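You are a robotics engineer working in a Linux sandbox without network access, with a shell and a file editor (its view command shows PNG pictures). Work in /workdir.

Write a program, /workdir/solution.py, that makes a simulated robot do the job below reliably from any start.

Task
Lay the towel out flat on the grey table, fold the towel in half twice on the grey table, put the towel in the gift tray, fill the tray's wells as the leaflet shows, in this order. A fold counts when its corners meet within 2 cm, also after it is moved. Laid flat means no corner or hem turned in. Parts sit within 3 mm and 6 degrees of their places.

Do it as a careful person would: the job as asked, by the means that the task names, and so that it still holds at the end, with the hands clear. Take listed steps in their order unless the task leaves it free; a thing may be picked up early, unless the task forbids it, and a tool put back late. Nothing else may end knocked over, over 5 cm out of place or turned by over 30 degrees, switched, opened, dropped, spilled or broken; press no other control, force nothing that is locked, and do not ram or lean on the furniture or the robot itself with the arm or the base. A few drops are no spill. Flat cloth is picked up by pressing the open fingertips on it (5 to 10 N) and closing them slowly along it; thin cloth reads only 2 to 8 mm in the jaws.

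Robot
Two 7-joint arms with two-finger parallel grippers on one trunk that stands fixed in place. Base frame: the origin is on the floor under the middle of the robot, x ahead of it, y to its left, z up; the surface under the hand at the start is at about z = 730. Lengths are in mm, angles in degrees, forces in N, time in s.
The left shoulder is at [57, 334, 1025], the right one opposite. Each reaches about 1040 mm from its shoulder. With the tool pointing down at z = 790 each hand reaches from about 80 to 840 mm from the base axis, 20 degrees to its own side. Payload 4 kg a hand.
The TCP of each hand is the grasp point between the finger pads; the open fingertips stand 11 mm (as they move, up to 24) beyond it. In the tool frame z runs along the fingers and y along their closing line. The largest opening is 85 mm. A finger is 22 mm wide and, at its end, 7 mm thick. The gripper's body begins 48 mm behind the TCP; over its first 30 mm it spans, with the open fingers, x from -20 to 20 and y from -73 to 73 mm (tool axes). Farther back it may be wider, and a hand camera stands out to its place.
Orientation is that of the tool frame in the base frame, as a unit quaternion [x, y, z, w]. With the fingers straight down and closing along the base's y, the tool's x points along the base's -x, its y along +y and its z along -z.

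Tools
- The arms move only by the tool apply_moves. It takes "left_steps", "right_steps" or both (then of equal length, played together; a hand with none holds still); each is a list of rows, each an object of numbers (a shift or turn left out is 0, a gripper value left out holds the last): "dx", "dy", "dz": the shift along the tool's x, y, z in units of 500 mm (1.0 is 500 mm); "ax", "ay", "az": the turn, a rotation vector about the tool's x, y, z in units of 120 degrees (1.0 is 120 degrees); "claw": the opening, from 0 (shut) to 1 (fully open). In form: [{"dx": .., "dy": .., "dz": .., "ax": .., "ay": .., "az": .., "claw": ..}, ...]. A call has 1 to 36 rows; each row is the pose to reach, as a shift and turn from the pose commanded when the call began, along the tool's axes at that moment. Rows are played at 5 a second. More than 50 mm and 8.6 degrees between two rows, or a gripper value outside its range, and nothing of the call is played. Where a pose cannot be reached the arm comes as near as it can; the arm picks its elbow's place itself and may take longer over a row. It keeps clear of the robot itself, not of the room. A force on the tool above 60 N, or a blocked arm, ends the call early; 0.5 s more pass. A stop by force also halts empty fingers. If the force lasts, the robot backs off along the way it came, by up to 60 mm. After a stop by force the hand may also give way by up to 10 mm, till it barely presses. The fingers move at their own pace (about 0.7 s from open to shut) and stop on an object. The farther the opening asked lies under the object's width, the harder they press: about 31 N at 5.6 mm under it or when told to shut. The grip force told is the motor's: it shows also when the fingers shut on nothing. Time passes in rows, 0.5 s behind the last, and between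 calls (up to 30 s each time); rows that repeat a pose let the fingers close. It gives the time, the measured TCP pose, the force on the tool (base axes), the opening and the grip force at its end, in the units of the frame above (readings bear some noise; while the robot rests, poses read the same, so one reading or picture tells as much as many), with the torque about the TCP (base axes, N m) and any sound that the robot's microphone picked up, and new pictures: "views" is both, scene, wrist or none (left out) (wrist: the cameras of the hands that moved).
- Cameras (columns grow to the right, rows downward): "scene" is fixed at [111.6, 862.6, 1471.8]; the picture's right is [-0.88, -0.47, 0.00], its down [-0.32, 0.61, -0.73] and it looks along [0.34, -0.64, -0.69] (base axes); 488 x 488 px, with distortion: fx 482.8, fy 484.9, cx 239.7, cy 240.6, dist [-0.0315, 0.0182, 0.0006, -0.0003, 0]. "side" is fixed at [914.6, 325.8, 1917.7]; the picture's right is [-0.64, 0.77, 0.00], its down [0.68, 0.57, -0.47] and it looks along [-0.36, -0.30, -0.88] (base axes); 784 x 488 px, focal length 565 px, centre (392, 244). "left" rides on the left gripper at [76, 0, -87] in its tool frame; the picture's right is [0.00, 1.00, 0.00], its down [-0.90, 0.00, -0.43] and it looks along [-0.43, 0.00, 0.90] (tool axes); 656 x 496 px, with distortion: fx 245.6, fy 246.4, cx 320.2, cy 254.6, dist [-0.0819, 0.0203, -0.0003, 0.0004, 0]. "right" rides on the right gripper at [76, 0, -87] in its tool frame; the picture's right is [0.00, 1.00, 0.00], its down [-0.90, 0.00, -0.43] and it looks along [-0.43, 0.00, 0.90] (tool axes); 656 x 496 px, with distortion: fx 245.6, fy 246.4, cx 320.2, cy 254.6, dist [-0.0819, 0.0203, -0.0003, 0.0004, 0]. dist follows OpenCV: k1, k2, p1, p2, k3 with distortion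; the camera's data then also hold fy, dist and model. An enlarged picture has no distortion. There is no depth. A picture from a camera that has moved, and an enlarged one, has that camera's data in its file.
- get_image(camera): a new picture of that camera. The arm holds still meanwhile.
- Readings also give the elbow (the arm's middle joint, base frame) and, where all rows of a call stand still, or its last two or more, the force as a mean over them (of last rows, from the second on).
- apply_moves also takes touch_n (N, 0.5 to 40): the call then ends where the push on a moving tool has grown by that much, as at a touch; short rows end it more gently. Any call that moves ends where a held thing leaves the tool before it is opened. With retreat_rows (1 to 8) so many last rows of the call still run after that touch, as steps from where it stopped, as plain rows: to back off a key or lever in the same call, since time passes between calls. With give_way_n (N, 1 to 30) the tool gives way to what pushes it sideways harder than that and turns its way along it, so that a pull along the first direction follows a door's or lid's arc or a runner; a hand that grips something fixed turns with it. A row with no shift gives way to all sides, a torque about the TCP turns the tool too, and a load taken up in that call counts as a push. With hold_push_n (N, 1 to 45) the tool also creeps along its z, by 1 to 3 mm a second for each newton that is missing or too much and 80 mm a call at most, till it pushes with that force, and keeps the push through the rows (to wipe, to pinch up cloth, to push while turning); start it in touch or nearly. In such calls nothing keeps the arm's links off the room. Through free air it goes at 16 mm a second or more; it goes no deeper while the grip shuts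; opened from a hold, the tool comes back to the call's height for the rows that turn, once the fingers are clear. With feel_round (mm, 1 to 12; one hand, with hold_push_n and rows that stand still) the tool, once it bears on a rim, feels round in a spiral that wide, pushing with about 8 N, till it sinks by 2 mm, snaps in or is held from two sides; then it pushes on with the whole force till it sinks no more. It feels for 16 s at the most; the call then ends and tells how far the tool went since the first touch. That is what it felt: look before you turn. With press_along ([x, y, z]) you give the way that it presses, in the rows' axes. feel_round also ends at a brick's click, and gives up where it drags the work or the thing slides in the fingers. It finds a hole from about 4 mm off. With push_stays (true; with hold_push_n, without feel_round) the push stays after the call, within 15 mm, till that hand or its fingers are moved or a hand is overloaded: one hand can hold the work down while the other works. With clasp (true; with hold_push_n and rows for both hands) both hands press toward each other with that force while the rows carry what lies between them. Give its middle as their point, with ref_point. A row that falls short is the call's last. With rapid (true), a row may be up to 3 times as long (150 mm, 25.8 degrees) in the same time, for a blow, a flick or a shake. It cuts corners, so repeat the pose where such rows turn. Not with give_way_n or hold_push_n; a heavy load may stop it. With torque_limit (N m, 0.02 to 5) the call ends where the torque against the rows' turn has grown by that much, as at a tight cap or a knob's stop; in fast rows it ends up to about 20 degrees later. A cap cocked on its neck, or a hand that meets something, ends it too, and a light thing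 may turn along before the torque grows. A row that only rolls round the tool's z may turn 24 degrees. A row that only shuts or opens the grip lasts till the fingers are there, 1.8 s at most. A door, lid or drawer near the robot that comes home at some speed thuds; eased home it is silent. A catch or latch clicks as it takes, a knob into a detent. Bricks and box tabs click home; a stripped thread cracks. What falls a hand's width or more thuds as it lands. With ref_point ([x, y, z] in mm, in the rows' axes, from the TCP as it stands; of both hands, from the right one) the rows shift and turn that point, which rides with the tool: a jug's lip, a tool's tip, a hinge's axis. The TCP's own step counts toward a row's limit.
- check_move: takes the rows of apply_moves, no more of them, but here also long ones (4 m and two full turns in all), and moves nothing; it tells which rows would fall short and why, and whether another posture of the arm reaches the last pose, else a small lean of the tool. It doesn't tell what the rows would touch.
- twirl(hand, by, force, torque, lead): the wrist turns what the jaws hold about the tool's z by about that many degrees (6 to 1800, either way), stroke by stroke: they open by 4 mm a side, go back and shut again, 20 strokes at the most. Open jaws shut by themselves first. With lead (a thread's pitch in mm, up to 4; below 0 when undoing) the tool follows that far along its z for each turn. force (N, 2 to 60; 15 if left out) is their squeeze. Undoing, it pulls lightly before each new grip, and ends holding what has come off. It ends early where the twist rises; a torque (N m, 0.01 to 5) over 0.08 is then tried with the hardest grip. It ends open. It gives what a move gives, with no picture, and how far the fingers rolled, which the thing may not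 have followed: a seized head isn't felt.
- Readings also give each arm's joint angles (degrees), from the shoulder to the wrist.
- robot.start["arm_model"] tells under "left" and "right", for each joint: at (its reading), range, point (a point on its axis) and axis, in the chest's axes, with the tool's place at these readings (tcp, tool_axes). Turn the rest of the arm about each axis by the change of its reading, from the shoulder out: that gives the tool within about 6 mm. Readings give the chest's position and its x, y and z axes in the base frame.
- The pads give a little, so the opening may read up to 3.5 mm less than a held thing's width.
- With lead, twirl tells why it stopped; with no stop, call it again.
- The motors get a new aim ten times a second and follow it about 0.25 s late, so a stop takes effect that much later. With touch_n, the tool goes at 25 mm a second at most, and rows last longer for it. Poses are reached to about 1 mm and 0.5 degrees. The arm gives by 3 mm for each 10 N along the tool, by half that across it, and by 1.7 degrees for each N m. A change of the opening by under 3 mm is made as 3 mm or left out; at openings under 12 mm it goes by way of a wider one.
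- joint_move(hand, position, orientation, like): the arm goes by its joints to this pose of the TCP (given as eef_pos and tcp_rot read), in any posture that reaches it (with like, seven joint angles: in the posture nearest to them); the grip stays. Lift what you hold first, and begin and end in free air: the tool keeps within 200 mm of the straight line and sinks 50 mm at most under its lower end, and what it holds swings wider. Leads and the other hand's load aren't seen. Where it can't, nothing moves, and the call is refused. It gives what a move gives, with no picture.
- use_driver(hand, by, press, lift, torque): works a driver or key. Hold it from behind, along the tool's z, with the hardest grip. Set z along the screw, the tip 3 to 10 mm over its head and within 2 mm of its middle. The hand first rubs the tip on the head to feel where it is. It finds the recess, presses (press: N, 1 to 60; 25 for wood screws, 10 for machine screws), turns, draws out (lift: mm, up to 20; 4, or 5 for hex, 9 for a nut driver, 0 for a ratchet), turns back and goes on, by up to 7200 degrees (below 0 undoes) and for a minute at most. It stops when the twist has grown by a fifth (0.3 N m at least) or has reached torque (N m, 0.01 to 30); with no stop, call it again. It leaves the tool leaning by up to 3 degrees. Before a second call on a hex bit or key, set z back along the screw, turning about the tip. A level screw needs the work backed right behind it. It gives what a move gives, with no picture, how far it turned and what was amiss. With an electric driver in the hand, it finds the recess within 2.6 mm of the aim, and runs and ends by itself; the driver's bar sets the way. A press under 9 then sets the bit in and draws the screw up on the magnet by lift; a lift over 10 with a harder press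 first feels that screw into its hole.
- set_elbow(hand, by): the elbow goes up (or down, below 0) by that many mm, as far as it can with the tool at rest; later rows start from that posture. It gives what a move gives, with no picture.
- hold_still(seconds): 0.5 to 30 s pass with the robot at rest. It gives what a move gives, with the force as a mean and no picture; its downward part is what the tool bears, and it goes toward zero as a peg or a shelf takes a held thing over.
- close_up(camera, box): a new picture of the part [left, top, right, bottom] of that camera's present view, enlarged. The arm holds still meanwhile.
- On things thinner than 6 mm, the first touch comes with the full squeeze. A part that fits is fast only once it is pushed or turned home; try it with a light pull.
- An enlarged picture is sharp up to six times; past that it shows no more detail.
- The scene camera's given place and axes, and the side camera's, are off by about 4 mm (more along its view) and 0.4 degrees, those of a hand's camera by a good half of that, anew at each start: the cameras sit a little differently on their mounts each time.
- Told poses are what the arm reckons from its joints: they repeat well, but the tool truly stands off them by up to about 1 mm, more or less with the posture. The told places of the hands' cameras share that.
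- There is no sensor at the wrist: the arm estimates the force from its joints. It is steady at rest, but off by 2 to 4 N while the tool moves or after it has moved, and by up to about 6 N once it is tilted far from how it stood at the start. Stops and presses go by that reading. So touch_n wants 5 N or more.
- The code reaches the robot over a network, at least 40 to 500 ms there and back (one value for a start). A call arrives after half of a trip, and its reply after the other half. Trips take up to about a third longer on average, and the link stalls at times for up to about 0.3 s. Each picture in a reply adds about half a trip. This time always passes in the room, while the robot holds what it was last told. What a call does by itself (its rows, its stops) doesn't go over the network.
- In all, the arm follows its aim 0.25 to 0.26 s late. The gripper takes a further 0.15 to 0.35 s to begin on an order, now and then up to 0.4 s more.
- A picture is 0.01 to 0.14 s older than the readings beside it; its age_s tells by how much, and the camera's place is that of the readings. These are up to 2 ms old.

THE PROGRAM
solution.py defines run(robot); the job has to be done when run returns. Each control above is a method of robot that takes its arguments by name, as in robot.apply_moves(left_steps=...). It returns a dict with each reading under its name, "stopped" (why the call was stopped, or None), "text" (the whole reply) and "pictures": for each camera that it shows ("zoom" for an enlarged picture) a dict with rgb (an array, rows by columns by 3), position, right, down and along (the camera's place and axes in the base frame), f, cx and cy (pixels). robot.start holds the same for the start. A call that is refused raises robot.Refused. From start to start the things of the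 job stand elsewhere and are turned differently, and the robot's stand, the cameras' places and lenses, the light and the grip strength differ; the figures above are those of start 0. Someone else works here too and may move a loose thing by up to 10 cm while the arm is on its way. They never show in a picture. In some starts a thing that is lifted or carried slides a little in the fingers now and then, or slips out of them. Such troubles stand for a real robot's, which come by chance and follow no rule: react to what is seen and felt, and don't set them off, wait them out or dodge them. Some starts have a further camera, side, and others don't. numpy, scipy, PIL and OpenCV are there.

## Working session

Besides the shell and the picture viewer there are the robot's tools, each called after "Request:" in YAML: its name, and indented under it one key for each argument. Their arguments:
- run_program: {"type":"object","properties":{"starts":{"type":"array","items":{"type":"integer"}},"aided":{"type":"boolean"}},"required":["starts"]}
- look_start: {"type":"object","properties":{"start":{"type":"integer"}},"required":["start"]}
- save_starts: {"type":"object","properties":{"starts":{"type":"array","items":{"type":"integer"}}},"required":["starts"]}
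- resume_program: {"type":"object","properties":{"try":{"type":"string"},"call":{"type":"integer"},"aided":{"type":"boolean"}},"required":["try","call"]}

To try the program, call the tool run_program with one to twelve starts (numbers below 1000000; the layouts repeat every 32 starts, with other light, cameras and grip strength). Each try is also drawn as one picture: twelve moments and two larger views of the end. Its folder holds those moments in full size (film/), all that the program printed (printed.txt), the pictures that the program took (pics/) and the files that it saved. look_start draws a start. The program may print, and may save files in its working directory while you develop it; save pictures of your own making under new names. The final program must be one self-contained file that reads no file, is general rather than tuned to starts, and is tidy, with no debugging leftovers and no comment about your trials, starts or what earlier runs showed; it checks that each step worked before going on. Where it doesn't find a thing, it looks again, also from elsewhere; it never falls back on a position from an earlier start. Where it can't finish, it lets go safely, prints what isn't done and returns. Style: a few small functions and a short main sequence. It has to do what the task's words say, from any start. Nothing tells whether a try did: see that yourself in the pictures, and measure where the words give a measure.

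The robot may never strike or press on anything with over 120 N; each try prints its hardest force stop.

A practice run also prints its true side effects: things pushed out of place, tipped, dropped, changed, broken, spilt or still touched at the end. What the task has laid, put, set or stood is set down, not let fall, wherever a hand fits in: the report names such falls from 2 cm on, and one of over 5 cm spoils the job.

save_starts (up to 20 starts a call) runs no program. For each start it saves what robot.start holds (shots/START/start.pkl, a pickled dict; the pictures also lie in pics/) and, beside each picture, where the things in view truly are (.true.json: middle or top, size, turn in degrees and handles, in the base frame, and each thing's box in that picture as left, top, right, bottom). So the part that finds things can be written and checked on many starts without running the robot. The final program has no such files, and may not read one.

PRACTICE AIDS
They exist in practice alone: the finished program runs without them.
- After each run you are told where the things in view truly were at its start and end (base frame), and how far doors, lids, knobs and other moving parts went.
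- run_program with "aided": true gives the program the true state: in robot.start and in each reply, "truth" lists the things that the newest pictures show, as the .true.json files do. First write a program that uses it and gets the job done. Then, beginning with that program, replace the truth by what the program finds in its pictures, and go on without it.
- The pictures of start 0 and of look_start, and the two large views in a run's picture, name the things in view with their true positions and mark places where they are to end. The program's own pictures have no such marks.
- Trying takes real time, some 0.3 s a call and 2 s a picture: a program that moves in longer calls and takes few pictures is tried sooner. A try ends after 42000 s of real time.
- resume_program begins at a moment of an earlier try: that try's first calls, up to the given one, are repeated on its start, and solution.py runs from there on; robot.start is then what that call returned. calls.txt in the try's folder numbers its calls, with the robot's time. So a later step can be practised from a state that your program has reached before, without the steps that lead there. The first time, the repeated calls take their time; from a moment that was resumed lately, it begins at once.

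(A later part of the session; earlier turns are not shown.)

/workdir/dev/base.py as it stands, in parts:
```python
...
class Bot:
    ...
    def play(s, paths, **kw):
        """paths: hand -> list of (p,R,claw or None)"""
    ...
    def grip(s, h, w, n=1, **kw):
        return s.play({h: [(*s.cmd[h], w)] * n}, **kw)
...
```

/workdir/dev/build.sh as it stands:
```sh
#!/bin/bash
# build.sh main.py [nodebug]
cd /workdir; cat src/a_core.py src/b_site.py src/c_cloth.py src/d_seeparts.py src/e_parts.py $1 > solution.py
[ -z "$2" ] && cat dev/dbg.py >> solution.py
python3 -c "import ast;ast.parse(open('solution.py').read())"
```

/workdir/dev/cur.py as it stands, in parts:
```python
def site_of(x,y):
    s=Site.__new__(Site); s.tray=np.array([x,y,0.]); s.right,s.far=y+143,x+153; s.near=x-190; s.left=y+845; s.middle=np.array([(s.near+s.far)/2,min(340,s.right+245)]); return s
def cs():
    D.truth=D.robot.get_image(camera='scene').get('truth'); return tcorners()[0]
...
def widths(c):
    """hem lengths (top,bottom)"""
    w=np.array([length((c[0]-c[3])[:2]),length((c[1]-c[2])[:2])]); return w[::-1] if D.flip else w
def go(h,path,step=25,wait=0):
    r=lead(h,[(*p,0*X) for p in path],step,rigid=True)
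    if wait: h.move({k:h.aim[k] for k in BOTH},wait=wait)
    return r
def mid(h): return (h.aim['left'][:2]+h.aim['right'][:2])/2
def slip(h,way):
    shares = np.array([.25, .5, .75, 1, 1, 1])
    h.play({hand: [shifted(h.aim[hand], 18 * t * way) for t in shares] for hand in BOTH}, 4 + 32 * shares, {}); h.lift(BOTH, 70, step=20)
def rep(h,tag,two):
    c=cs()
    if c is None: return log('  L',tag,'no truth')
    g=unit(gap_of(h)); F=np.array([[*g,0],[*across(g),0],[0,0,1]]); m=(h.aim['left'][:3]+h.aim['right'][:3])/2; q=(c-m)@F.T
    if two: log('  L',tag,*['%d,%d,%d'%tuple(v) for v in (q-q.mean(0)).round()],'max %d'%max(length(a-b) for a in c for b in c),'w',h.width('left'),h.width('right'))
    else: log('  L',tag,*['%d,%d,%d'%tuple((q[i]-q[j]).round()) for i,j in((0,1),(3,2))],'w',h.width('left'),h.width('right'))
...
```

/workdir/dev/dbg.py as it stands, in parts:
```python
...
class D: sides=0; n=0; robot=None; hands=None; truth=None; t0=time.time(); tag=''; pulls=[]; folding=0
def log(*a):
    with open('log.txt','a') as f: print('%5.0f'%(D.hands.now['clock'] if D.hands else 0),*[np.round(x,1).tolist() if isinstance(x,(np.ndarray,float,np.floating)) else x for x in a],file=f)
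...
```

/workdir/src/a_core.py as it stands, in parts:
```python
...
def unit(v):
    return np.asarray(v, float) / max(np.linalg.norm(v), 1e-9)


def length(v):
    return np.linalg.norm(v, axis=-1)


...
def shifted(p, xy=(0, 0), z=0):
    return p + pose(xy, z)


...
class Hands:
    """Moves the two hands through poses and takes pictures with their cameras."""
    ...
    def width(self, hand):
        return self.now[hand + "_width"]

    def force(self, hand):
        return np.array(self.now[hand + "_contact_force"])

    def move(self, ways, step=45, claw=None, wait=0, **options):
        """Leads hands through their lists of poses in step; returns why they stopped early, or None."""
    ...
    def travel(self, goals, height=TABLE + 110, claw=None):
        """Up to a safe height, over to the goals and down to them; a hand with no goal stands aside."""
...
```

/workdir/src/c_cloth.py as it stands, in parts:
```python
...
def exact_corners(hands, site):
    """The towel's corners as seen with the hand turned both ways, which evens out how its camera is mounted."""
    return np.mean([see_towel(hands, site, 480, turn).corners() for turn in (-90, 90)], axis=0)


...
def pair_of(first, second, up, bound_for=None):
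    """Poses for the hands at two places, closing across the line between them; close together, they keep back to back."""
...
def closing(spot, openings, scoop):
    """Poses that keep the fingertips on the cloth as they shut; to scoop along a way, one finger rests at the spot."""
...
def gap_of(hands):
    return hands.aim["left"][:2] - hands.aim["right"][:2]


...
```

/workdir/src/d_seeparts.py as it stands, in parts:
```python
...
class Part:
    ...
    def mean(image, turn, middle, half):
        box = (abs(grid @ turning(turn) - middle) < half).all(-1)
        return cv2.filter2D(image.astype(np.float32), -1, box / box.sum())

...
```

```bash
cd /workdir; cat src/b_site.py; cat dev/dbg.py; cat dev/yh.py
```

```text
# ---------------------------------------------------------------- the table and the tray

TRAY = np.array([282, 286])
RIM, TRAY_FLOOR, WELL_FLOOR = TABLE + 30, TABLE + 5, TABLE + 10
SPOOLS = ("teal", "yellow", "cream")
SIZE = {"cedar": (28, 28, 44), "soap": (54, 26, 45), **dict.fromkeys(("spool", *SPOOLS), (30, 30, 46))}
NAMES = (*SPOOLS, "cedar", "cedar", "soap")                          # the leaflet's order of filling
WELLS = tuple(zip(NAMES, (-112.5, -71.5, -30.5, 9.5, 48.5, 100.5)))  # their wells, along the row
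WELL_ROW = -114              # the row, from the tray's middle
BED = np.array([0, 26])      # middle of the towel's compartment, from the tray's middle


class Site:
    """Where the tray and the free part of the table beside it are."""

    def __init__(self, hands):
        hands.untwist()
        self.find_tray(hands, (480, -300), (560, -80), (480, -520))
        self.far = self.tray[0] + TRAY[0] / 2 + 12
        hands.travel({"left": in_reach("left", pose((self.tray[0], self.right + 450), TABLE + 375, 180))})
        plan = Plan(hands.picture("left"), (self.far - 430, self.right + 30), (self.far, self.right + 850), TABLE, .5)
        self.near = first_edge(plan, 0, -1, self.far - 300, slice(0, 250))
        self.left = first_edge(plan, 1, 1, self.right + 600, slice(70, None))
        self.middle = np.array([(self.near + self.far) / 2, min(self.right + 245, 340)])

    def find_tray(self, hands, *places):
        for x, y in places:
            hands.travel({"right": in_reach("right", pose((x, y), TABLE + 375, -180)),
                          "left": in_reach("left", pose((440, y + 620), TABLE + 375, 180))}, TABLE + 280, claw=85)
            match, self.tray = tray_in(hands.picture("right"), (120, -980), (900, 330))
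            D.match = match
            if match > 1:
                self.right = max(self.in_tray(TRAY / 2)[1], self.in_tray(TRAY / (-2, 2))[1])
                return
        raise Failed("the gift tray was not found")

    def measure_tray(self, hands, filled):
        """Finds the tray anew and fixes its place by the wells that are still empty."""
        self.find_tray(hands, *(self.tray[:2] + (20, y) for y in (0, -120, 120)))
        row = self.in_tray((0, WELL_ROW))
        cam = hands.look("right", row - (150, 60), row + (150, 60), 300, RIM)
        self.tray, D.contrast = fit_wells(cam, self.tray, range(filled, len(WELLS)))

    def relay(self):
        """The place beside the tray where the hands pass parts to each other."""
        return np.array([self.middle[0], np.clip(80, self.right + 90, self.right + 450)])

    def from_tray(self, xy):
        return (xy - self.tray[:2]) @ turning(self.tray[2])

    def well(self, k):
        return self.in_tray((WELLS[k][1], WELL_ROW))

    def in_tray(self, xy):
        """A place given from the tray's middle along its sides."""
        return self.tray[:2] + turning(self.tray[2]) @ xy


def well_rim(k):
    """Points on a well's rim, from the tray's middle, with their outward normals."""
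    name, x = WELLS[k]
    half = np.array(SIZE[name][:2]) / 2 + .5
    if name in SPOOLS:
        normals = heading(np.arange(0, 360, 9)).T
        return (x, WELL_ROW) + half * normals, normals
    sides = [(n, t) for n in (X, Y, -X, -Y) for t in np.linspace(-.8, .8, 10)]
    return np.array([(x, WELL_ROW) + half * (n + t * across(n)) for n, t in sides]), np.array([n for n, _ in sides])


def tray_in(cam, low, high):
    """Rough middle and turn of the tray within a rectangle, with the match: a wooden square with a row of holes."""
    plan = Plan(cam, low, high, RIM, .5)
    bright, red, blue = tints(plan.rgb)
    wood, best = np.clip(red - blue, 0, .35) * plan.seen, (0, None)
    for turn in range(-24, 25, 3):
        x, y = np.meshgrid(np.arange(-170, 171, 2), np.arange(-170, 171, 2))
        x, y = np.moveaxis(np.dstack([x, y]) @ turning(turn), -1, 0)
        square = (abs(x) < TRAY[0] / 2) & (abs(y) < TRAY[1] / 2)
        strip = (abs(x) < TRAY[0] / 2 - 4) & (abs(y - WELL_ROW) < 24)
        holes = sum(length(np.dstack([(x - at) / SIZE[name][0], (y - WELL_ROW) / SIZE[name][1]])) < .55
                    for name, at in WELLS)
        match = cv2.matchTemplate(wood, square.astype(np.float32), cv2.TM_CCOEFF_NORMED)
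        pattern = (strip * (holes[strip].mean() - holes)).astype(np.float32)
        match += np.clip(cv2.matchTemplate(bright, pattern, cv2.TM_CCORR) / (pattern ** 2).sum(), 0, .3) * 2
        _, score, _, at = cv2.minMaxLoc(match)
        if score > best[0]:
            best = score, np.array([*(plan.places(at)[0] + 170), turn])
    return best


def fit_wells(cam, tray, which):
    """The tray's middle and turn that lay these empty wells' rims on a picture's edges, and how clear they are."""
    rims, normals = map(np.vstack, zip(*map(well_rim, which)))
    middle, bright = rims.mean(0), tints(cam["rgb"], np.ones(cam["rgb"].shape[:2], bool))[0]

    def contrast(v, gap):
        ring = [v[:2] + (rims - middle + side * normals) * (1 + v[3] / 100) @ turning(v[2]).T for side in (gap, -gap)]
        outer, inner = (shades(cam, bright, xy, RIM) for xy in ring)
        return np.tanh(6 * (outer - inner)).mean() - .002 * (v[2] - tray[2]) ** 2 - .002 * v[3] ** 2

    v = np.array([*(tray[:2] + turning(tray[2]) @ middle), tray[2], 0])
    v = max((v + (x, y, 0, 0) for x, y in itertools.product(range(-16, 17, 2), repeat=2)), key=lambda u: contrast(u, 2.5))
    for gap in (2.5, 1.2, .6):
        v = maximise(lambda u: contrast(u, gap), v, gap / 2)
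    turn = v[2] if len(which) > 1 else tray[2]
    return np.array([*(v[:2] - turning(turn) @ middle), turn]), contrast(v, 1.5)


def first_edge(plan, axis, way, start, band):
    """Where the table ends: the first long straight edge met when going from a start along an axis."""
    maps = tints(plan.rgb)
    steps = np.gradient(maps[:, band] if axis == 0 else maps[:, :, band], axis=2 - axis)
    strength = abs(np.median(steps, axis=1 + axis)).sum(0)
    places = plan.xy[0, :, 0] if axis == 0 else plan.xy[:, 0, 1]
    strength[(places - start) * way < 0] = 0
    peaks = (strength > .35 * strength.max()) & (strength == ndimage.maximum_filter1d(strength, 7))
    return way * min(way * places[peaks])

# ---- debug wrapper (never part of the final program)
import pickle, time, functools
class D: sides=0; n=0; robot=None; hands=None; truth=None; t0=time.time(); tag=''; pulls=[]; folding=0
def log(*a):
    with open('log.txt','a') as f: print('%5.0f'%(D.hands.now['clock'] if D.hands else 0),*[np.round(x,1).tolist() if isinstance(x,(np.ndarray,float,np.floating)) else x for x in a],file=f)
def true(name,cam='scene'):
    r=D.robot.get_image(camera=cam); return [t for t in r.get('truth') or [] if name in t['name']]
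def tcorners():
    t=[t for t in D.truth or [] if t['name']=='towel']
    return (np.array(t[0]['own_corners']),t[0]['lies_open']) if t else (None,None)
def ttowel(tag=''):
    c,o=tcorners()
    if c is not None and tag=='hang': log('  hang z',(c[:,2]-730).astype(int).tolist())
    return c
def snap(name,P=None,size=700,cam='scene'):
    if P is None: r=D.robot.get_image(camera=cam); p=r['pictures'][cam]
    else:
        if not hasattr(D,cam): setattr(D,cam,D.robot.get_image(camera=cam)['pictures'][cam])
        c=getattr(D,cam); px=project(c,np.array(P,float)); H,W=c['rgb'].shape[:2]
        s=min(size*c['f']/((np.array(P)-c['position'])@c['along'])/2,W/2-1); sy=s*H/W
        x=np.clip(px[0],s,W-s-1);y=np.clip(px[1],sy,H-sy-1)
        r=D.robot.close_up(camera=cam,box=[int(v) for v in(x-s,y-sy,x+s,y+sy)]); p=r['pictures']['zoom']
    D.truth=r.get('truth'); D.n+=1; cv2.imwrite('s%02d_%s.jpg'%(D.n,name),p['rgb'][...,::-1]); ttowel(name)
class Spy:
    def __init__(s,r): s.r=r; s.start=r.start; s.Refused=r.Refused; s.calls=0
    def __getattr__(s,k):
        f=getattr(s.r,k)
        def g(**a):
            r=f(**a); s.calls+=1
            if r.get('truth') and r.get('pictures'): D.truth=r['truth']
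            if r.get('stopped') and 'as much as was asked' not in r['stopped']: log('  STOP',r['stopped'].split(';')[0][11:],'at',np.array(r['left_eef_pos']),np.array(r['right_eef_pos']))
            return r
        return g
def keep(kind,**k):
    D.n+=1; name='s%02d_%s'%(D.n,kind); pickle.dump(dict(k,truth=D.truth),open(name+'.pkl','wb')); return name
def wrap(name,after):
    f=globals().get(name)
    def g(*a,**k):
        r=f(*a,**k); after(r,*a,**k); return r
    globals()[name]=g
_hi=Hands.__init__
def _hinit(s,r): _hi(s,r); D.hands=s
Hands.__init__=_hinit
_pl=Hands.play
def _play(s,rows,*a):
    r=_pl(s,rows,*a)
    if r=='fell short': log('  SHORT',*[x for h in rows for x in(h[0],rows[h][-1].round().astype(int).tolist(),'at',s.aim[h][:4].round().astype(int).tolist())],s.now['text'][s.now['text'].find('short')-60:][:200].replace('\n',' '))
    return r
Hands.play=_play
def gaps():
    c,o=tcorners()
    return '' if c is None else 'open %.2f '%o+(' '.join('%d,%d'%tuple((c[i]-c[j])[:2]) for i in range(4) for j in range(i+1,4) if length(c[i]-c[j])<100) if o>.35 else 'max %d'%max(length(a-b) for a in c for b in c))*D.folding
_ti=Towel.__init__
def _tinit(s,cam,*a,**k):
    name=keep('towel',cam=cam,args=a); _ti(s,cam,*a,**k); s.name=name
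    if D.tag or s.mask is None: return
    im=s.plan.rgb[...,::-1].copy(); cv2.polylines(im,[outline(s.mask)],True,(0,0,255))
    c=ttowel()
    for i,q in enumerate(c if c is not None else []): cv2.circle(im,tuple(int(v) for v in q[:2]-s.plan.low),4,[(255,0,255),(0,255,255),(255,0,0),(0,255,0)][i],-1)
    s.im=im; cv2.imwrite(name+'.jpg',im.transpose(1,0,2)); q=s.corners()
    log(name,'#%d'%D.robot.calls,'share %.2f'%s.share,'sides',length(q-np.roll(q,-1,0)).round().astype(int).tolist(),'blunt %d'%max(length(s.ring-p).min() for p in q),gaps())
Towel.__init__=_tinit
_ec=exact_corners
def exact_corners(*a):
    D.tag='x'; r=_ec(*a); D.tag=''; return r
def _tips(r,t,*a):
    log('  hem %.2f span %d'%(r[1],length(r[0][0]-r[0][1])))
    for q in r[0]: cv2.circle(t.im,tuple(int(v) for v in q-t.plan.low),10,(0,0,255),2)
    cv2.imwrite(t.name+'.jpg',t.im.transpose(1,0,2))
wrap('best_tips',_tips)
_fo=fold
def fold(hands,spots,way,*a):
    c,_=tcorners(); D.folding=1
    if c is not None and way[0]:
        c=c[:,:2]; u=unit(spots['left'][:2]-spots['right'][:2]); m=[(c[i]+c[j])/2 for i in range(4) for j in range(i) if 370<length(c[i]-c[j])<440]
        log('fold off',[round(float((p[:2]-min(m,key=lambda q:length(q-p[:2])))@across(u)),1) for p in spots.values()] if m else '')
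    r=_fo(hands,spots,way,*a); r or log('  fold failed',hands.width('left'),hands.width('right')); return r
wrap('pinch',lambda r,h,spots,*a,**k:log('  pinch',*['%s(%d,%d) lean %d w %.1f F %d'%(n[0],*spots[n][:2],length(spots[n][4:]),h.width(n),h.force(n)[2]) for n in spots]))
wrap('stretch',lambda r,h,m:(log('  stretch',*D.pulls[:1],*D.pulls[1:][-5:],'w',h.width('left'),h.width('right')),open('pulls.txt','a').write(' '.join(D.pulls)+'\n'),D.pulls.clear()))
wrap('trail',lambda r,h,s,hand:log('  trail',hand))
wrap('draw_in',lambda r,*a:log('  draw_in'))
wrap('lay_down',lambda r,h,s,e:e and log('  to edge'))
def leaflet():
    r=D.robot.get_image(camera='scene'); t=[t for t in r.get('truth') or [] if 'leaf' in t['name'] and 'box' in t]
    if t:
        b=np.clip(t[0]['box'],0,487); cv2.imwrite('leaflet.jpg',D.robot.close_up(camera='scene',box=[int(b[0]),int((b[1]+b[3])/2-20),int(b[2]),int(b[3])])['pictures']['zoom']['rgb'][...,::-1])
_pi=parts_in
def parts_in(cam,low,high,fallen):
    name=keep('parts',cam=cam,args=(low,high),fallen=list(fallen)); D.spool=0; r=_pi(cam,low,high,fallen); o=[]
    T=[t for t in D.truth or [] if any(k in t['name'] for k in('spool','cedar','soap'))]
    for p in r:
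        t=min(T,key=lambda t:length(p.xy-t['centre'][:2]),default=None)
        o.append('%s%s(%d,%d)'%(p.name,'' if p.stands else '_LYING%d'%p.turn,*p.xy)+('' if t is None else '[%s %.0f]'%(t['name'][:2],length(p.xy-t['centre'][:2]))))
    ((o or D.spool) and log(name,' '.join(o),'m%.2f'%D.spool if D.spool else '')); return r
wrap('survey',lambda r,h,s,w,*a:log('survey',*['%s%s:%.1f'%(p.name,'' if p.stands else 'L',p.doubt) for p in r]))
wrap('grasp',lambda r,h,hand,g,w:r or log('  grasp failed',hand,g,h.width(hand)))
wrap('shake_out',lambda r,*a:(log('  shake_out'),setattr(D,'folding',0)))
wrap('lies_in_tray',lambda r,*a:log('  in tray',r,np.array(D.sides)))
_wv=well_in_view
def well_in_view(h,s,k):
    z=h.zoom; got=[]; h.zoom=lambda *a:(got.append(z(*a)),got[0])[1]
    r=_wv(h,s,k); del h.zoom; name=keep('well',cam=got[0],tray=s.tray.copy(),k=k); im=got[0]['rgb'][...,::-1].copy()
    for q in project(got[0],np.column_stack([r[0]+(well_rim(k)[0]-(WELLS[k][1],WELL_ROW))@turning(s.tray[2]).T,np.full(40,RIM)])): cv2.circle(im,tuple(int(v) for v in q),1,(255,0,0),-1)
    cv2.imwrite(name+'.jpg',im); r[1]>.65 or log('  well',k,r[0],'c %.2f'%r[1]); return r
def _filled(r,h,s,k,*a):
    r or log('fill',k,r)
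wrap('fill_well',_filled)
_mt=Site.measure_tray
def _mtr(s,*a): _mt(s,*a); log('tray',s.tray,'match %.2f contrast %.2f'%(D.match,D.contrast))
Site.measure_tray=_mtr
_un=Hands.untwist
def _unt(s):
    q={h:s.now[h+'_joint angles'] for h in BOTH}; _un(s)
    for h in BOTH:
        if q[h][1]<0 or abs(q[h][0])>110: log('  untwist',h,np.array(q[h]).astype(int).tolist(),np.array(s.now[h+'_joint angles']).astype(int).tolist())
Hands.untwist=_unt
def tpart(xy):
    t=[t for t in D.robot.get_image(camera='right').get('truth') or [] if any(k in t['name'] for k in('spool','cedar','soap'))]
    t=min(t,key=lambda t:length(xy-t['centre'][:2]),default=None); return t and (t['name'][:6],t['centre'],t['yaw'],t['tilt'])
_fi=fish_out
def fish_out(h,s,p):
    log('  fish',p.name,p.xy,'%d'%p.turn,np.array(p.size),'%.2f'%p.doubt,tpart(p.xy)); _fi(h,s,p)
wrap('stand_up',lambda r,h,p:log('  stand_up',p.name,tpart(p.xy) or [(t['name'][:6],t['tilt']) for t in true(p.name)]))
_si=Site.__init__
def _sinit(s,h): _si(s,h); log('site',s.tray,'%.2f'%D.match,s.near,s.far,s.right,s.left)
Site.__init__=_sinit
wrap('hands_clear',lambda r,h:leaflet())
wrap('out_of_tray',lambda r,*a:log('  out_of_tray'))
wrap('insert',lambda r,h,s,k,seat:log('  insert',k,r,h.measured('right',-180)[:3]-seat[:3]))
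_run=run
def run(robot):
    D.robot=Spy(robot)
    try: _run(D.robot)
    except Exception as e:
        import traceback; log("CRASH",repr(e),[(f.name,f.lineno) for f in traceback.extract_tb(e.__traceback__)][-4:])
    finally: log('END real %.0f'%(time.time()-D.t0))
def site_of(x,y):
    s=Site.__new__(Site); s.tray=np.array([x,y,0.]); s.right,s.far=y+143,x+153; s.near=x-190; s.left=y+845; s.middle=np.array([(s.near+s.far)/2,min(340,s.right+245)]); return s
def cs():
    D.truth=D.robot.get_image(camera='scene').get('truth'); return tcorners()[0]
def short_of(w): return np.hypot(57, 5.5) - np.sqrt(57 ** 2 - (w / 2 - 5.5) ** 2)
def widths(c):
    """hem lengths (top,bottom)"""
    w=np.array([length((c[0]-c[3])[:2]),length((c[1]-c[2])[:2])]); return w[::-1] if D.flip else w
def go(h,path,step=25,wait=0):
    r=lead(h,[(*p,0*X) for p in path],step,rigid=True)
    if wait: h.move({k:h.aim[k] for k in BOTH},wait=wait)
    return r
def mid(h): return (h.aim['left'][:2]+h.aim['right'][:2])/2
def slip(h,way):
    shares = np.array([.25, .5, .75, 1, 1, 1])
    h.play({hand: [shifted(h.aim[hand], 18 * t * way) for t in shares] for hand in BOTH}, 4 + 32 * shares, {}); h.lift(BOTH, 70, step=20)
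def rep(h,tag,two):
    c=cs()
    if c is None: return log('  L',tag,'no truth')
    g=unit(gap_of(h)); F=np.array([[*g,0],[*across(g),0],[0,0,1]]); m=(h.aim['left'][:3]+h.aim['right'][:3])/2; q=(c-m)@F.T
    if two: log('  L',tag,*['%d,%d,%d'%tuple(v) for v in (q-q.mean(0)).round()],'max %d'%max(length(a-b) for a in c for b in c),'w',h.width('left'),h.width('right'))
    else: log('  L',tag,*['%d,%d,%d'%tuple((q[i]-q[j]).round()) for i,j in((0,1),(3,2))],'w',h.width('left'),h.width('right'))
```

```bash
cd /workdir; cat dev/y1.py; echo ------; cat dev/y2.py; echo -----; cat dev/lg.sh; ls runs | tail -30; cat runs/051*/log.txt | grep -v SHORT | head -60
```

```text
def cs():
    D.truth=D.robot.get_image(camera='scene').get('truth'); return tcorners()[0]
def rep(h,tag,two):
    c=cs()
    if c is None: return log('  L',tag,'no truth')
    g=unit(gap_of(h)); F=np.array([[*g,0],[*across(g),0],[0,0,1]]); m=(h.aim['left'][:3]+h.aim['right'][:3])/2; q=(c-m)@F.T
    if two: log('  L',tag,*['%d,%d,%d'%tuple(v) for v in (q-q.mean(0)).round()],'max %d'%max(length(a-b) for a in c for b in c),'mean %d,%d,%d'%tuple(q.mean(0)),'w',h.width('left'),h.width('right'))
    else: log('  L',tag,*['%d,%d,%d'%tuple((q[i]-q[j]).round()) for i,j in((0,1),(3,2))],'mean %d,%d,%d'%tuple(q.mean(0)),'w',h.width('left'),h.width('right'))
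def go(h,path,step=25,wait=0):
    r=lead(h,[(*p,0*X) for p in path],step,rigid=True)
    if wait: h.move({k:h.aim[k] for k in BOTH},wait=wait)
    return r
def mid(h): return (h.aim['left'][:2]+h.aim['right'][:2])/2
def slip(h,way):
    shares = np.array([.25, .5, .75, 1, 1, 1])
    h.play({hand: [shifted(h.aim[hand], 18 * t * way) for t in shares] for hand in BOTH}, 4 + 32 * shares, {}); h.lift(BOTH, 70, step=20)
def land(h,kind,way,goal,drop,gap,edge):
    P={'old':[(drop+65+25*(drop<150),drop+15),(drop+45+25*(drop<150),drop-10),(drop-35+25*(drop<150),drop-55)],
       'flat':[(drop+100+60*(drop<150),drop+12),(drop+60*(drop<150),drop-20),(drop*.55,drop*.55)],
       'edge':[(edge+25,drop+12),(edge+25,drop-50),(edge-60,drop-60)]}[kind]+[(20,25),(0,9)]
    P=[(goal-way*b,up,gap) for b,up in P]
    go(h,[(mid(h)-way*40*(h.aim['left'][2]<TABLE+50),drop+20,gap),P[0]],wait=10); go(h,P[1:],18)
def cycle(h,site):
    lay_flat(h,site); D.folding=1
    sp=pair_of(*middle_line(exact_corners(h,site)),-.5); c=tcorners()[0][:,:2]
    m=[(c[0]+c[1])/2,(c[2]+c[3])/2]; log('  L off',*['%.1f'%(p[1]-min(m,key=lambda q:length(q-p[:2]))[1]) for p in sp.values()])
    if not pinch(h,sp): return
    gap=1.01*gap_of(h); m=mid(h); turn=nearest(90-bearing(gap),0)
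    go(h,[(m,120,gap),(m,227,gap)],wait=8); rep(h,'hang1',0)
    go(h,[(m,227,turning(t*turn)@gap) for t in(.33,.67,1)],wait=8); rep(h,'turned',0); gap=gap_of(h)
    goal=np.array([site.far-65,site.right+190])
    for kind in('old','flat','edge','flat','edge'):
        land(h,kind,X,goal,205,gap,goal[0]-site.near); rep(h,kind,0)
        if len(holding(h))<2: return
    slip(h,X); see_towel(h,site)
    sp=pair_of(*middle_line(exact_corners(h,site)),-1.5); pinch(h,sp)
    for k in range(3):
        pinch(h,sp,44,again=True)
        if min(map(h.width,BOTH))>3.8: break
    gap=1.01*gap_of(h); m=mid(h); gap=X*np.sign(gap[0])*length(gap)
    go(h,[(m,80,gap),(m,155,gap)],wait=8); rep(h,'hang2',1); snap('h',[*m,820],300)
    goal=np.array([site.near+150,site.right+95])
    for kind in('old','flat','flat'):
        land(h,kind,-Y,goal,128,gap,0); rep(h,kind,1)
        if len(holding(h))<2: return
    turn=nearest(90-bearing(gap),0); m=site.middle
    go(h,[(m,155,gap)]+[(m,155,turning(t*turn)@gap) for t in(.33,.67,1)]); gap=gap_of(h); goal=np.array([site.near+230,site.right+190])
    for kind in('edge','edge'):
        land(h,kind,X,goal,128,gap,goal[0]-site.near); rep(h,kind,1)
    slip(h,X); see_towel(h,site)
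def run(robot):
    h=Hands(robot); site=Site(h); clear_room(h,site)
    while True:
        cycle(h,site); set_down(h,site)
        if h.now['clock']>640: break
        shake_out(h,site,see_towel(h,site))
------
def trial(h,hand,xy,W,up,mode='',lean=0):
    c0=cs(); p=on_cloth(hand,xy,up,nearest(0,easy_yaw(hand,xy),180),(lean,0))
    o=np.linspace(W,0,W//4+1); sc=Y*(mode=='scoop'); way=list(closing(p,o,sc))
    h.move({hand:[in_reach(hand,shifted(h.aim[hand],z=max(0,TABLE+40-h.aim[hand][2]))),shifted(way[0],z=40)]},claw=W,wait=1); h.move({hand:[shifted(way[0],z=z) for z in(22,8,3,0)]},wait=2); F=h.force(hand)[2]
    if mode=='quick': h.move({hand:p},claw=0,wait=3)
    elif mode=='push': h.play({hand:[shifted(way[0],k%2*1.5*X) for k in range(len(o)+3)]},np.r_[W,W,W,o],{'hold_push_n':7})
    elif mode=='slow': 
        i=np.repeat(np.arange(1,len(o)),3); h.play({hand:[shifted(way[k],j%2*.7*X) for j,k in enumerate(i)]},o[i],{})
    elif mode=='wiggle':
        i=np.r_[1,2,3,2,1,0,1,2,3,2,1,np.arange(2,len(o))]; h.play({hand:[way[k] for k in i]},o[i],{})
    else: h.play({hand:way[1:]},o[1:],{})
    h.grip([hand],0); c1=cs(); w=h.width(hand)
    h.play({hand:way[-2::-1]},o[-2::-1],{}); h.move({hand:h.aim[hand]},wait=1); h.move({hand:shifted(h.aim[hand],z=40)})
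    log('T',W,up,mode,lean or '','F%.0f'%F,'w',w,'before',widths(c0).round(),'gather',(widths(c0)-widths(c1)).round())
def smooth(h):
    c=cs(); y0,y1=c[:,1].min(),c[:,1].max(); x=c[:,0].mean()+18; m=(y0+y1)/2
    if widths(c).min()>287: return
    P=lambda d,up:pair_of(np.array([x,m+d]),np.array([x,m-d]),up); a=(y1-y0)/2-30; b=a+(293-widths(c).min())/2+6
    h.travel(P(a,30),TABLE+40,claw=20); h.move({k:[P(a,8)[k],P(a,2)[k],P(b,2)[k],P(b,40)[k]] for k in BOTH},step=12)
    h.travel({'left':h.aim['left'],**h.out_of_way('left',m)},TABLE+40)
def run(robot):
    h=Hands(robot); site=site_of(425,-375); c=cs(); D.flip=c[[0,3],2].mean()<c[[1,2],2].mean(); log(c)
    h.travel({'left':pose((340,-20),TABLE+40,180)})
    for W,up,mode,inset,lean in TR:
        c=cs(); trial(h,'left',np.array([c[:,0].mean()+inset,c[:,1].mean()]),W,up,mode,lean); smooth(h)
TR=[(48,2.5,'',15,0),(48,1,'',15,0),(48,-5,'',15,0),(80,1,'',15,0),(32,0,'',15,0),(48,.5,'scoop',15,0),(48,0,'quick',15,0),(48,1,'push',15,0),(48,0,'slow',15,0),(48,0,'',3,0),(48,0,'wiggle',15,0),(80,-3,'',15,0)]
-----
#!/bin/bash
# lg.sh RUN [starts] : short log
for d in $(ls -d /workdir/runs/$1_start* | sort -t t -k3 -n); do s=${d##*start}; [ -n "$2" ] && [[ ",$2," != *",$s,"* ]] && continue; echo "== $s"; grep -v -E "${3:-_parts|^ *[0-9]+ pick}" $d/log.txt | sed -E 's/^ +//; s/  +/ /g; s/, /,/g; s/_towel #[0-9]+//; s/ lean 0//g; s/ F -?[0-9]+//g; s/share //; s/sides //' | cut -c1-230 | awk '{k=$2} k==p&&k=="SHORT"{next} {p=k; print}'; done
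034_start19
034_start2
034_start9
035_start11
036_start11
037_start11
038_start11
039_start11
040_start11
041_start11
042_start11
043_start11
044_start11
045_start11
046_start19
047_start19
048_start19
049_start0
049_start11
049_start15
049_start2
049_start23
049_start9
050_start0
050_start12
050_start13
050_start15
050_start19
050_start6
051_start6
  318 [[327.0, 101.0, 734.0], [330.0, 97.0, 731.0], [330.0, -200.0, 731.0], [330.0, -192.0, 736.0]]
  340 T 48 2.5   F-1 w 6.8 before [293.0, 297.0] gather [39.0, 36.0]
  376 T 48 1   F3 w 2.9 before [255.0, 273.0] gather [14.0, 15.0]
  409   STOP row 1 (left hand): the held thing left the tool at [307.3, -70.5, 785.6] [379.9, -451.6, 1044.4]
  411 T 48 -5   F15 w 3.2 before [277.0, 275.0] gather [37.0, 27.0]
  450 T 80 1   F5 w 5.2 before [159.0, 269.0] gather [108.0, 51.0]
  481 T 32 0   F4 w 2.0 before [180.0, 271.0] gather [4.0, 13.0]
  486   STOP row 4 (right hand): the force on the tool passed its limit at 72 N (the readings are from after the stop) at [265.8, -6.9, 759.8] [263.7, -277.3, 779.5]
  511 T 48 0.5 scoop  F6 w 2.3 before [195.0, 270.0] gather [31.0, 34.0]
  516   STOP row 4 (right hand): the force on the tool passed its limit at 72 N (the readings are from after the stop) at [263.6, -18.5, 761.5] [265.0, -261.8, 780.0]
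  540 T 48 0 quick  F6 w 2.3 before [196.0, 264.0] gather [60.0, 35.0]
  545   STOP row 3 (right hand): the force on the tool passed its limit at 69 N (the readings are from after the stop) at [271.2, -81.9, 770.4] [274.9, -262.3, 783.1]
  571 T 48 1 push  F-0 w 0.0 before [178.0, 267.0] gather [0.0, 0.0]
  576   STOP row 4 (right hand): the force on the tool passed its limit at 71 N (the readings are from after the stop) at [248.8, -38.9, 755.3] [249.3, -292.4, 779.0]
  606 T 48 0 slow  F0 w 0.0 before [178.0, 267.0] gather [0.0, 0.0]
  610   STOP row 2 (right hand): the force on the tool passed its limit at 60 N (the readings are from after the stop) at [249.6, -41.1, 779.0] [249.0, -292.6, 779.6]
  634 T 48 0   F-2 w 0.0 before [178.0, 267.0] gather [0.0, 0.0]
  639   STOP row 4 (right hand): the force on the tool passed its limit at 71 N (the readings are from after the stop) at [250.0, -40.5, 760.3] [250.2, -292.2, 778.4]
  669 T 48 0 wiggle  F1 w 0.0 before [178.0, 267.0] gather [0.0, 0.0]
  673   STOP row 2 (right hand): the force on the tool passed its limit at 60 N (the readings are from after the stop) at [248.7, -41.1, 779.2] [248.9, -293.1, 779.7]
  701   STOP row 1 (left hand): the held thing left the tool at [246.0, -192.5, 778.0] [379.4, -592.8, 1043.5]
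  702 T 80 -3   F3 w 0.0 before [178.0, 267.0] gather [0.0, 0.0]
  713 END real 2497
```

```bash
cd /workdir; cat > dev/y3.py <<'EOF'
def pinch2(h,spots,W,scoop=0*X):
    o=np.linspace(W,0,W//4+1); ways={k:list(closing(p,o,scoop)) for k,p in spots.items()}
    h.travel({k:shifted(w[0],z=45) for k,w in ways.items()},claw=W)
    h.move({k:[shifted(w[0],z=u) for u in(22,8,3,0)] for k,w in ways.items()},step=25,wait=2); F=[round(h.force(k)[2]) for k in spots]
    h.play({k:w[1:] for k,w in ways.items()},o[1:],{}); h.grip(spots,0); return F
def fold2(h,site,ends):
    gap=1.01*gap_of(h); m=mid(h); gap=X*np.sign(gap[0])*length(gap); d=128
    go(h,[(m,80,gap),(m,155,gap)],wait=3); rep(h,'hang2',1)
    goal=np.array([site.near+150,site.right+95])
    P=[(goal+Y*b,up,gap) for b,up in[(d+160,d+12),(d+60,d-20),(d*.55,d*.55),(20,25),(0,9)]]
    go(h,[P[0]],wait=10); go(h,P[1:],18); slip(h,-Y); rep(h,'laid',1)
def run(robot):
    h=Hands(robot); site=site_of(*SITE); c=cs(); D.flip=c[[0,3],2].mean()<c[[1,2],2].mean()
    q=exact_corners(h,site); ends=(q[[0,1]]+q[[3,2]])/2; u=unit(ends[1]-ends[0])
    sp=pair_of(ends[0]+INSET*u,ends[1]-14*u,0); near=min(sp,key=lambda k:sp[k][0])
    for k in sp: sp[k][2]+=UP[k!=near]
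    F=pinch2(h,sp,W); c1=cs()
    log('T',W,UP,INSET,near,'F',F,'w',h.width('left'),h.width('right'),'gather',(widths(c)-widths(c1)).round())
    fold2(h,site,ends)
EOF
cat > dev/mk.sh <<'EOF'
#!/bin/bash
# mk.sh yN.py "params"
cd /workdir; (cat dev/yh.py dev/$1; echo "$2") > dev/cur.py; dev/build.sh dev/cur.py
EOF
chmod +x dev/mk.sh; dev/mk.sh y3.py "SITE=(425,-375);W=48;UP=(2.5,2.5);INSET=15"; grep -n '#1[0-9][0-9]\|s[0-9]*_towel' runs/050_start6/log.txt | head -20; for s in 12 13 15 0 19; do echo $s; grep -E 'site|_towel' runs/050_start$s/log.txt | grep -E 'site|sides \[(19|20|21)[0-9], (28|29|30)[0-9]' | cut -c1-140; done
```

```text
10:   72 s09_towel #36 share 0.22 sides [171, 138, 222, 279] blunt 62 open 0.21 
14:  120 s10_towel #59 share 0.37 sides [113, 485, 370, 124] blunt 145 open 0.37 
18:  159 s11_towel #74 share 0.73 sides [256, 354, 175, 380] blunt 7 open 0.72 
23:  190 s12_towel #85 share 0.83 sides [247, 409, 236, 408] blunt 2 open 0.85 
25:  203 s13_towel #89 share 1.02 sides [295, 409, 297, 417] blunt 3 open 0.99 
35:  318 s16_towel #127 share 0.52 sides [210, 299, 206, 302] blunt 6 open 0.51 -3,4 0,-8
46:  458 s20_towel #179 share 0.26 sides [153, 197, 136, 216] blunt 7 open 0.25 max 15
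47:  463 s21_towel #182 share 0.26 sides [154, 198, 136, 216] blunt 7 open 0.25 max 15
51:  500 s22_towel #195 share 0.28 sides [143, 177, 148, 277] blunt 20 open 0.27 
55:  536 s23_towel #209 share 0.27 sides [135, 286, 73, 278] blunt 12 open 0.27 
59:  573 s24_towel #223 share 0.24 sides [178, 264, 106, 231] blunt 32 open 0.24 
64:  609 s25_towel #235 share 0.35 sides [176, 301, 125, 521] blunt 88 open 0.34 
68:  646 s26_towel #250 share 0.68 sides [230, 367, 160, 392] blunt 3 open 0.65 
73:  678 s27_towel #262 share 0.75 sides [231, 412, 206, 410] blunt 10 open 0.77 
75:  692 s28_towel #266 share 0.99 sides [297, 406, 257, 416] blunt 4 open 0.98 
80:  724 s29_towel #277 share 0.79 sides [235, 416, 217, 409] blunt 4 open 0.81 
82:  738 s30_towel #281 share 1.02 sides [296, 417, 289, 418] blunt 3 open 0.99 
92:  855 s33_towel #319 share 0.52 sides [210, 300, 207, 301] blunt 5 open 0.52 2,8 1,-4
104: 1006 s37_towel #376 share 0.27 sides [150, 209, 162, 212] blunt 8 open 0.27 max 79
12
   17 site [380.0, -474.0, 0.0] 1.50 183.0 533.0 -331.0 371.0
  277 s13_towel #127 share 0.52 sides [208, 298, 208, 300] blunt 3 open 0.51 2,-3 -1,11
  498 s21_towel #220 share 0.28 sides [203, 286, 30, 280] blunt 11 open 0.29 
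  807 s31_towel #349 share 0.50 sides [207, 294, 199, 302] blunt 5 open 0.49 3,-2 -1,10
13
    8 site [474.0, -78.0, 0.0] 1.43 287.0 627.0 65.0 767.0
  347 s19_towel #168 share 0.52 sides [218, 308, 173, 332] blunt 14 open 0.51 
  672 s29_towel #301 share 0.52 sides [209, 295, 210, 299] blunt 4 open 0.51 1,-5 -2,0
15
    8 site [426.0, -476.0, 0.0] 1.51 235.0 579.0 -333.0 369.0
  440 s24_towel #205 share 0.52 sides [208, 296, 206, 302] blunt 3 open 0.52 4,6 -4,-4
  750 s34_towel #329 share 0.38 sides [213, 296, 116, 316] blunt 35 open 0.37 
 1328 s53_towel #567 share 0.52 sides [210, 298, 207, 300] blunt 4 open 0.51 0,-10 0,5
0
    8 site [476.0, -278.0, 0.0] 1.50 291.0 629.0 -135.0 567.0
  335 s14_towel #145 share 0.50 sides [210, 292, 203, 300] blunt 9 open 0.50 -21,-5 0,3
 1075 s37_towel #425 share 0.51 sides [209, 297, 200, 307] blunt 5 open 0.50 -3,-9 -7,15
19
    8 site [578.0, -278.0, 0.0] 1.21 387.0 731.0 -135.0 565.0
  648 s22_towel #285 share 0.51 sides [200, 297, 203, 300] blunt 5 open 0.49 -2,-27 -4,4
```

Request:
resume_program:
  try: "050_start6"
  call: 127
  aided: true

```text
start 6: the program ran to its end; ended at 371 s after 22 calls; force stops 0; side effects: none; picture: runs/052_start6/film.png
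truly, at the start (base frame, mm): towel middle [497.0, -68.0, 756.0], its own corners [[511.0, 44.0, 731.0], [452.0, -47.0, 731.0], [393.0, -111.0, 743.0], [596.0, -40.0, 731.0]], 21% lying open; grey table top [565.0, -45.0, 730.0], turned -90.0 degrees; gift tray top [425.0, -349.0, 735.0], turned -90.0 degrees; cedar block middle [326.0, 319.0, 752.0], turned -8.0 degrees; cedar block middle [380.0, 304.0, 752.0], turned 8.0 degrees; soap bar middle [298.0, 372.0, 752.0], turned 112.0 degrees; teal mending spool middle [658.0, 248.0, 753.0], turned 84.0 degrees; yellow mending spool middle [512.0, 356.0, 753.0], turned -8.0 degrees; cream mending spool middle [717.0, 111.0, 753.0], turned 107.0 degrees; gift tray leaflet middle [734.0, -264.0, 863.0], turned -79.0 degrees; gift tray middle [425.0, -375.0, 745.0], turned -90.0 degrees
truly, at the end (base frame, mm): towel middle [378.0, -79.0, 734.0], its own corners [[275.0, -7.0, 737.0], [281.0, -6.0, 732.0], [279.0, -8.0, 731.0], [279.0, -24.0, 731.0]], 27% lying open; grey table top [565.0, -45.0, 730.0], turned -90.0 degrees; gift tray top [425.0, -349.0, 735.0], turned -90.0 degrees; cedar block middle [391.0, 387.0, 752.0], turned 3.0 degrees; cedar block middle [570.0, 417.0, 752.0], turned 23.0 degrees; soap bar middle [298.0, 372.0, 752.0], turned 112.0 degrees; teal mending spool middle [658.0, 248.0, 753.0], turned 84.0 degrees; yellow mending spool middle [512.0, 356.0, 753.0], turned -8.0 degrees; cream mending spool middle [717.0, 111.0, 753.0], turned 107.0 degrees; gift tray leaflet middle [734.0, -264.0, 863.0], turned -79.0 degrees; gift tray middle [425.0, -375.0, 745.0], turned -90.0 degrees
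```

```bash
cd /workdir; cat runs/052_start6/log.txt; ls runs | tail -3
```

```text
  350 T 48 (2.5, 2.5) 15 left F [1, 3] w 7.6 3.2 gather [41.0, 34.0]
  355   L hang2 4,-17,2 -4,2,0 2,5,-6 -2,9,6 max 26 w 4.9 3.2
  370   L laid 4,-4,4 -2,-5,-1 0,-3,-2 0,13,-2 max 18 w 36.4 36.4
  370 END real 1158
050_start6
051_start6
052_start6
```

```bash
cd /workdir; dev/mk.sh y3.py "SITE=(425,-375);W=48;UP=(1,1);INSET=15"
```

```text
(no output)
```

Request:
resume_program:
  try: "050_start6"
  call: 127
  aided: true

```text
start 6: the program ran to its end; ended at 371 s after 22 calls; force stops 0; side effects: none; picture: runs/053_start6/film.png
truly, at the start (base frame, mm): towel middle [497.0, -68.0, 756.0], its own corners [[511.0, 44.0, 731.0], [452.0, -47.0, 731.0], [393.0, -111.0, 743.0], [596.0, -40.0, 731.0]], 21% lying open; grey table top [565.0, -45.0, 730.0], turned -90.0 degrees; gift tray top [425.0, -349.0, 735.0], turned -90.0 degrees; cedar block middle [326.0, 319.0, 752.0], turned -8.0 degrees; cedar block middle [380.0, 304.0, 752.0], turned 8.0 degrees; soap bar middle [298.0, 372.0, 752.0], turned 112.0 degrees; teal mending spool middle [658.0, 248.0, 753.0], turned 84.0 degrees; yellow mending spool middle [512.0, 356.0, 753.0], turned -8.0 degrees; cream mending spool middle [717.0, 111.0, 753.0], turned 107.0 degrees; gift tray leaflet middle [734.0, -264.0, 863.0], turned -79.0 degrees; gift tray middle [425.0, -375.0, 745.0], turned -90.0 degrees
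truly, at the end (base frame, mm): towel middle [382.0, -82.0, 734.0], its own corners [[282.0, -6.0, 736.0], [287.0, -5.0, 732.0], [285.0, -7.0, 731.0], [280.0, -30.0, 731.0]], 25% lying open; grey table top [565.0, -45.0, 730.0], turned -90.0 degrees; gift tray top [425.0, -349.0, 735.0], turned -90.0 degrees; cedar block middle [391.0, 387.0, 752.0], turned 3.0 degrees; cedar block middle [570.0, 417.0, 752.0], turned 23.0 degrees; soap bar middle [298.0, 372.0, 752.0], turned 112.0 degrees; teal mending spool middle [658.0, 248.0, 753.0], turned 84.0 degrees; yellow mending spool middle [512.0, 356.0, 753.0], turned -8.0 degrees; cream mending spool middle [717.0, 111.0, 753.0], turned 107.0 degrees; gift tray leaflet middle [734.0, -264.0, 863.0], turned -79.0 degrees; gift tray middle [425.0, -375.0, 745.0], turned -90.0 degrees
```

```bash
cd /workdir; cat runs/053_start6/log.txt; dev/mk.sh y3.py "SITE=(425,-375);W=48;UP=(4,4);INSET=15"
```

```text
  350 T 48 (1, 1) 15 left F [3, 6] w 4.9 3.2 gather [47.0, 39.0]
  355   L hang2 2,-18,-3 -6,3,-1 1,6,-8 3,10,12 max 31 w 4.9 3.2
  370   L laid 2,-6,4 -4,-7,0 -2,-5,-2 4,18,-2 max 25 w 36.4 35.6
  370 END real 161
```

Request:
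resume_program:
  try: "050_start6"
  call: 127
  aided: true

```text
start 6: the program ran to its end; ended at 370 s after 21 calls; force stops 0; side effects: none; picture: runs/054_start6/film.png
truly, at the start (base frame, mm): towel middle [497.0, -68.0, 756.0], its own corners [[511.0, 44.0, 731.0], [452.0, -47.0, 731.0], [393.0, -111.0, 743.0], [596.0, -40.0, 731.0]], 21% lying open; grey table top [565.0, -45.0, 730.0], turned -90.0 degrees; gift tray top [425.0, -349.0, 735.0], turned -90.0 degrees; cedar block middle [326.0, 319.0, 752.0], turned -8.0 degrees; cedar block middle [380.0, 304.0, 752.0], turned 8.0 degrees; soap bar middle [298.0, 372.0, 752.0], turned 112.0 degrees; teal mending spool middle [658.0, 248.0, 753.0], turned 84.0 degrees; yellow mending spool middle [512.0, 356.0, 753.0], turned -8.0 degrees; cream mending spool middle [717.0, 111.0, 753.0], turned 107.0 degrees; gift tray leaflet middle [734.0, -264.0, 863.0], turned -79.0 degrees; gift tray middle [425.0, -375.0, 745.0], turned -90.0 degrees
truly, at the end (base frame, mm): towel middle [406.0, -64.0, 736.0], its own corners [[279.0, -7.0, 733.0], [403.0, 64.0, 731.0], [365.0, -1.0, 731.0], [290.0, -9.0, 731.0]], 32% lying open; grey table top [565.0, -45.0, 730.0], turned -90.0 degrees; gift tray top [425.0, -349.0, 735.0], turned -90.0 degrees; cedar block middle [391.0, 387.0, 752.0], turned 3.0 degrees; cedar block middle [570.0, 417.0, 752.0], turned 23.0 degrees; soap bar middle [298.0, 372.0, 752.0], turned 112.0 degrees; teal mending spool middle [658.0, 248.0, 753.0], turned 84.0 degrees; yellow mending spool middle [512.0, 356.0, 753.0], turned -8.0 degrees; cream mending spool middle [717.0, 111.0, 753.0], turned 107.0 degrees; gift tray leaflet middle [734.0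, -264.0, 863.0], turned -79.0 degrees; gift tray middle [425.0, -375.0, 745.0], turned -90.0 degrees
```

```bash
cd /workdir; cat runs/054_start6/log.txt
```

```text
  349 T 48 (4, 4) 15 left F [0, 2] w 2.3 3.2 gather [27.0, 10.0]
  354   L hang2 35,-14,11 -42,-56,-11 -21,48,-11 27,23,11 max 107 w 2.3 3.2
  369   L laid 55,19,2 -69,-52,0 -31,13,0 44,21,0 max 142 w 36.0 36.4
  369 END real 141
```

```bash
cd /workdir; sed -i 's/sp=pair_of(ends\[0\]+INSET\*u,ends\[1\]-14\*u,0)/sp=pair_of(ends[0]+INSET*u+OFF*Y,ends[1]-14*u+OFF*Y,0)/' dev/y3.py; dev/mk.sh y3.py "SITE=(425,-375);W=48;UP=(-.3,1);INSET=15;OFF=4"
```

```text
(no output)
```

Request:
resume_program:
  try: "050_start6"
  call: 127
  aided: true

```text
start 6: the program ran to its end; ended at 370 s after 21 calls; force stops 0; side effects: none; picture: runs/055_start6/film.png
truly, at the start (base frame, mm): towel middle [497.0, -68.0, 756.0], its own corners [[511.0, 44.0, 731.0], [452.0, -47.0, 731.0], [393.0, -111.0, 743.0], [596.0, -40.0, 731.0]], 21% lying open; grey table top [565.0, -45.0, 730.0], turned -90.0 degrees; gift tray top [425.0, -349.0, 735.0], turned -90.0 degrees; cedar block middle [326.0, 319.0, 752.0], turned -8.0 degrees; cedar block middle [380.0, 304.0, 752.0], turned 8.0 degrees; soap bar middle [298.0, 372.0, 752.0], turned 112.0 degrees; teal mending spool middle [658.0, 248.0, 753.0], turned 84.0 degrees; yellow mending spool middle [512.0, 356.0, 753.0], turned -8.0 degrees; cream mending spool middle [717.0, 111.0, 753.0], turned 107.0 degrees; gift tray leaflet middle [734.0, -264.0, 863.0], turned -79.0 degrees; gift tray middle [425.0, -375.0, 745.0], turned -90.0 degrees
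truly, at the end (base frame, mm): towel middle [407.0, -68.0, 736.0], its own corners [[283.0, -8.0, 732.0], [408.0, 61.0, 731.0], [364.0, 3.0, 731.0], [290.0, -15.0, 731.0]], 32% lying open; grey table top [565.0, -45.0, 730.0], turned -90.0 degrees; gift tray top [425.0, -349.0, 735.0], turned -90.0 degrees; cedar block middle [391.0, 387.0, 752.0], turned 3.0 degrees; cedar block middle [570.0, 417.0, 752.0], turned 23.0 degrees; soap bar middle [298.0, 372.0, 752.0], turned 112.0 degrees; teal mending spool middle [658.0, 248.0, 753.0], turned 84.0 degrees; yellow mending spool middle [512.0, 356.0, 753.0], turned -8.0 degrees; cream mending spool middle [717.0, 111.0, 753.0], turned 107.0 degrees; gift tray leaflet middle [734.0, -264.0, 863.0], turned -79.0 degrees; gift tray middle [425.0, -375.0, 745.0], turned -90.0 degrees
```

```bash
cd /workdir; cat runs/055_start6/log.txt; dev/mk.sh y3.py "SITE=(425,-375);W=48;UP=(1.8,1);INSET=8;OFF=4"
```

```text
  349 T 48 (-0.3, 1) 15 left F [6, 6] w 2.9 3.2 gather [34.0, 17.0]
  354   L hang2 35,-12,10 -43,-58,-11 -22,52,-11 29,18,12 max 111 w 2.9 3.2
  369   L laid 53,18,1 -72,-51,0 -28,7,0 46,25,0 max 142 w 36.4 36.0
  369 END real 163
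```

Request:
resume_program:
  try: "050_start6"
  call: 127
  aided: true

```text
start 6: the program ran to its end; ended at 370 s after 21 calls; force stops 0; side effects: none; picture: runs/056_start6/film.png
truly, at the start (base frame, mm): towel middle [497.0, -68.0, 756.0], its own corners [[511.0, 44.0, 731.0], [452.0, -47.0, 731.0], [393.0, -111.0, 743.0], [596.0, -40.0, 731.0]], 21% lying open; grey table top [565.0, -45.0, 730.0], turned -90.0 degrees; gift tray top [425.0, -349.0, 735.0], turned -90.0 degrees; cedar block middle [326.0, 319.0, 752.0], turned -8.0 degrees; cedar block middle [380.0, 304.0, 752.0], turned 8.0 degrees; soap bar middle [298.0, 372.0, 752.0], turned 112.0 degrees; teal mending spool middle [658.0, 248.0, 753.0], turned 84.0 degrees; yellow mending spool middle [512.0, 356.0, 753.0], turned -8.0 degrees; cream mending spool middle [717.0, 111.0, 753.0], turned 107.0 degrees; gift tray leaflet middle [734.0, -264.0, 863.0], turned -79.0 degrees; gift tray middle [425.0, -375.0, 745.0], turned -90.0 degrees
truly, at the end (base frame, mm): towel middle [410.0, -70.0, 738.0], its own corners [[291.0, -10.0, 733.0], [406.0, 57.0, 731.0], [354.0, -31.0, 731.0], [291.0, -23.0, 731.0]], 31% lying open; grey table top [565.0, -45.0, 730.0], turned -90.0 degrees; gift tray top [425.0, -349.0, 735.0], turned -90.0 degrees; cedar block middle [391.0, 387.0, 752.0], turned 3.0 degrees; cedar block middle [570.0, 417.0, 752.0], turned 23.0 degrees; soap bar middle [298.0, 372.0, 752.0], turned 112.0 degrees; teal mending spool middle [658.0, 248.0, 753.0], turned 84.0 degrees; yellow mending spool middle [512.0, 356.0, 753.0], turned -8.0 degrees; cream mending spool middle [717.0, 111.0, 753.0], turned 107.0 degrees; gift tray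 leaflet middle [734.0, -264.0, 863.0], turned -79.0 degrees; gift tray middle [425.0, -375.0, 745.0], turned -90.0 degrees
```

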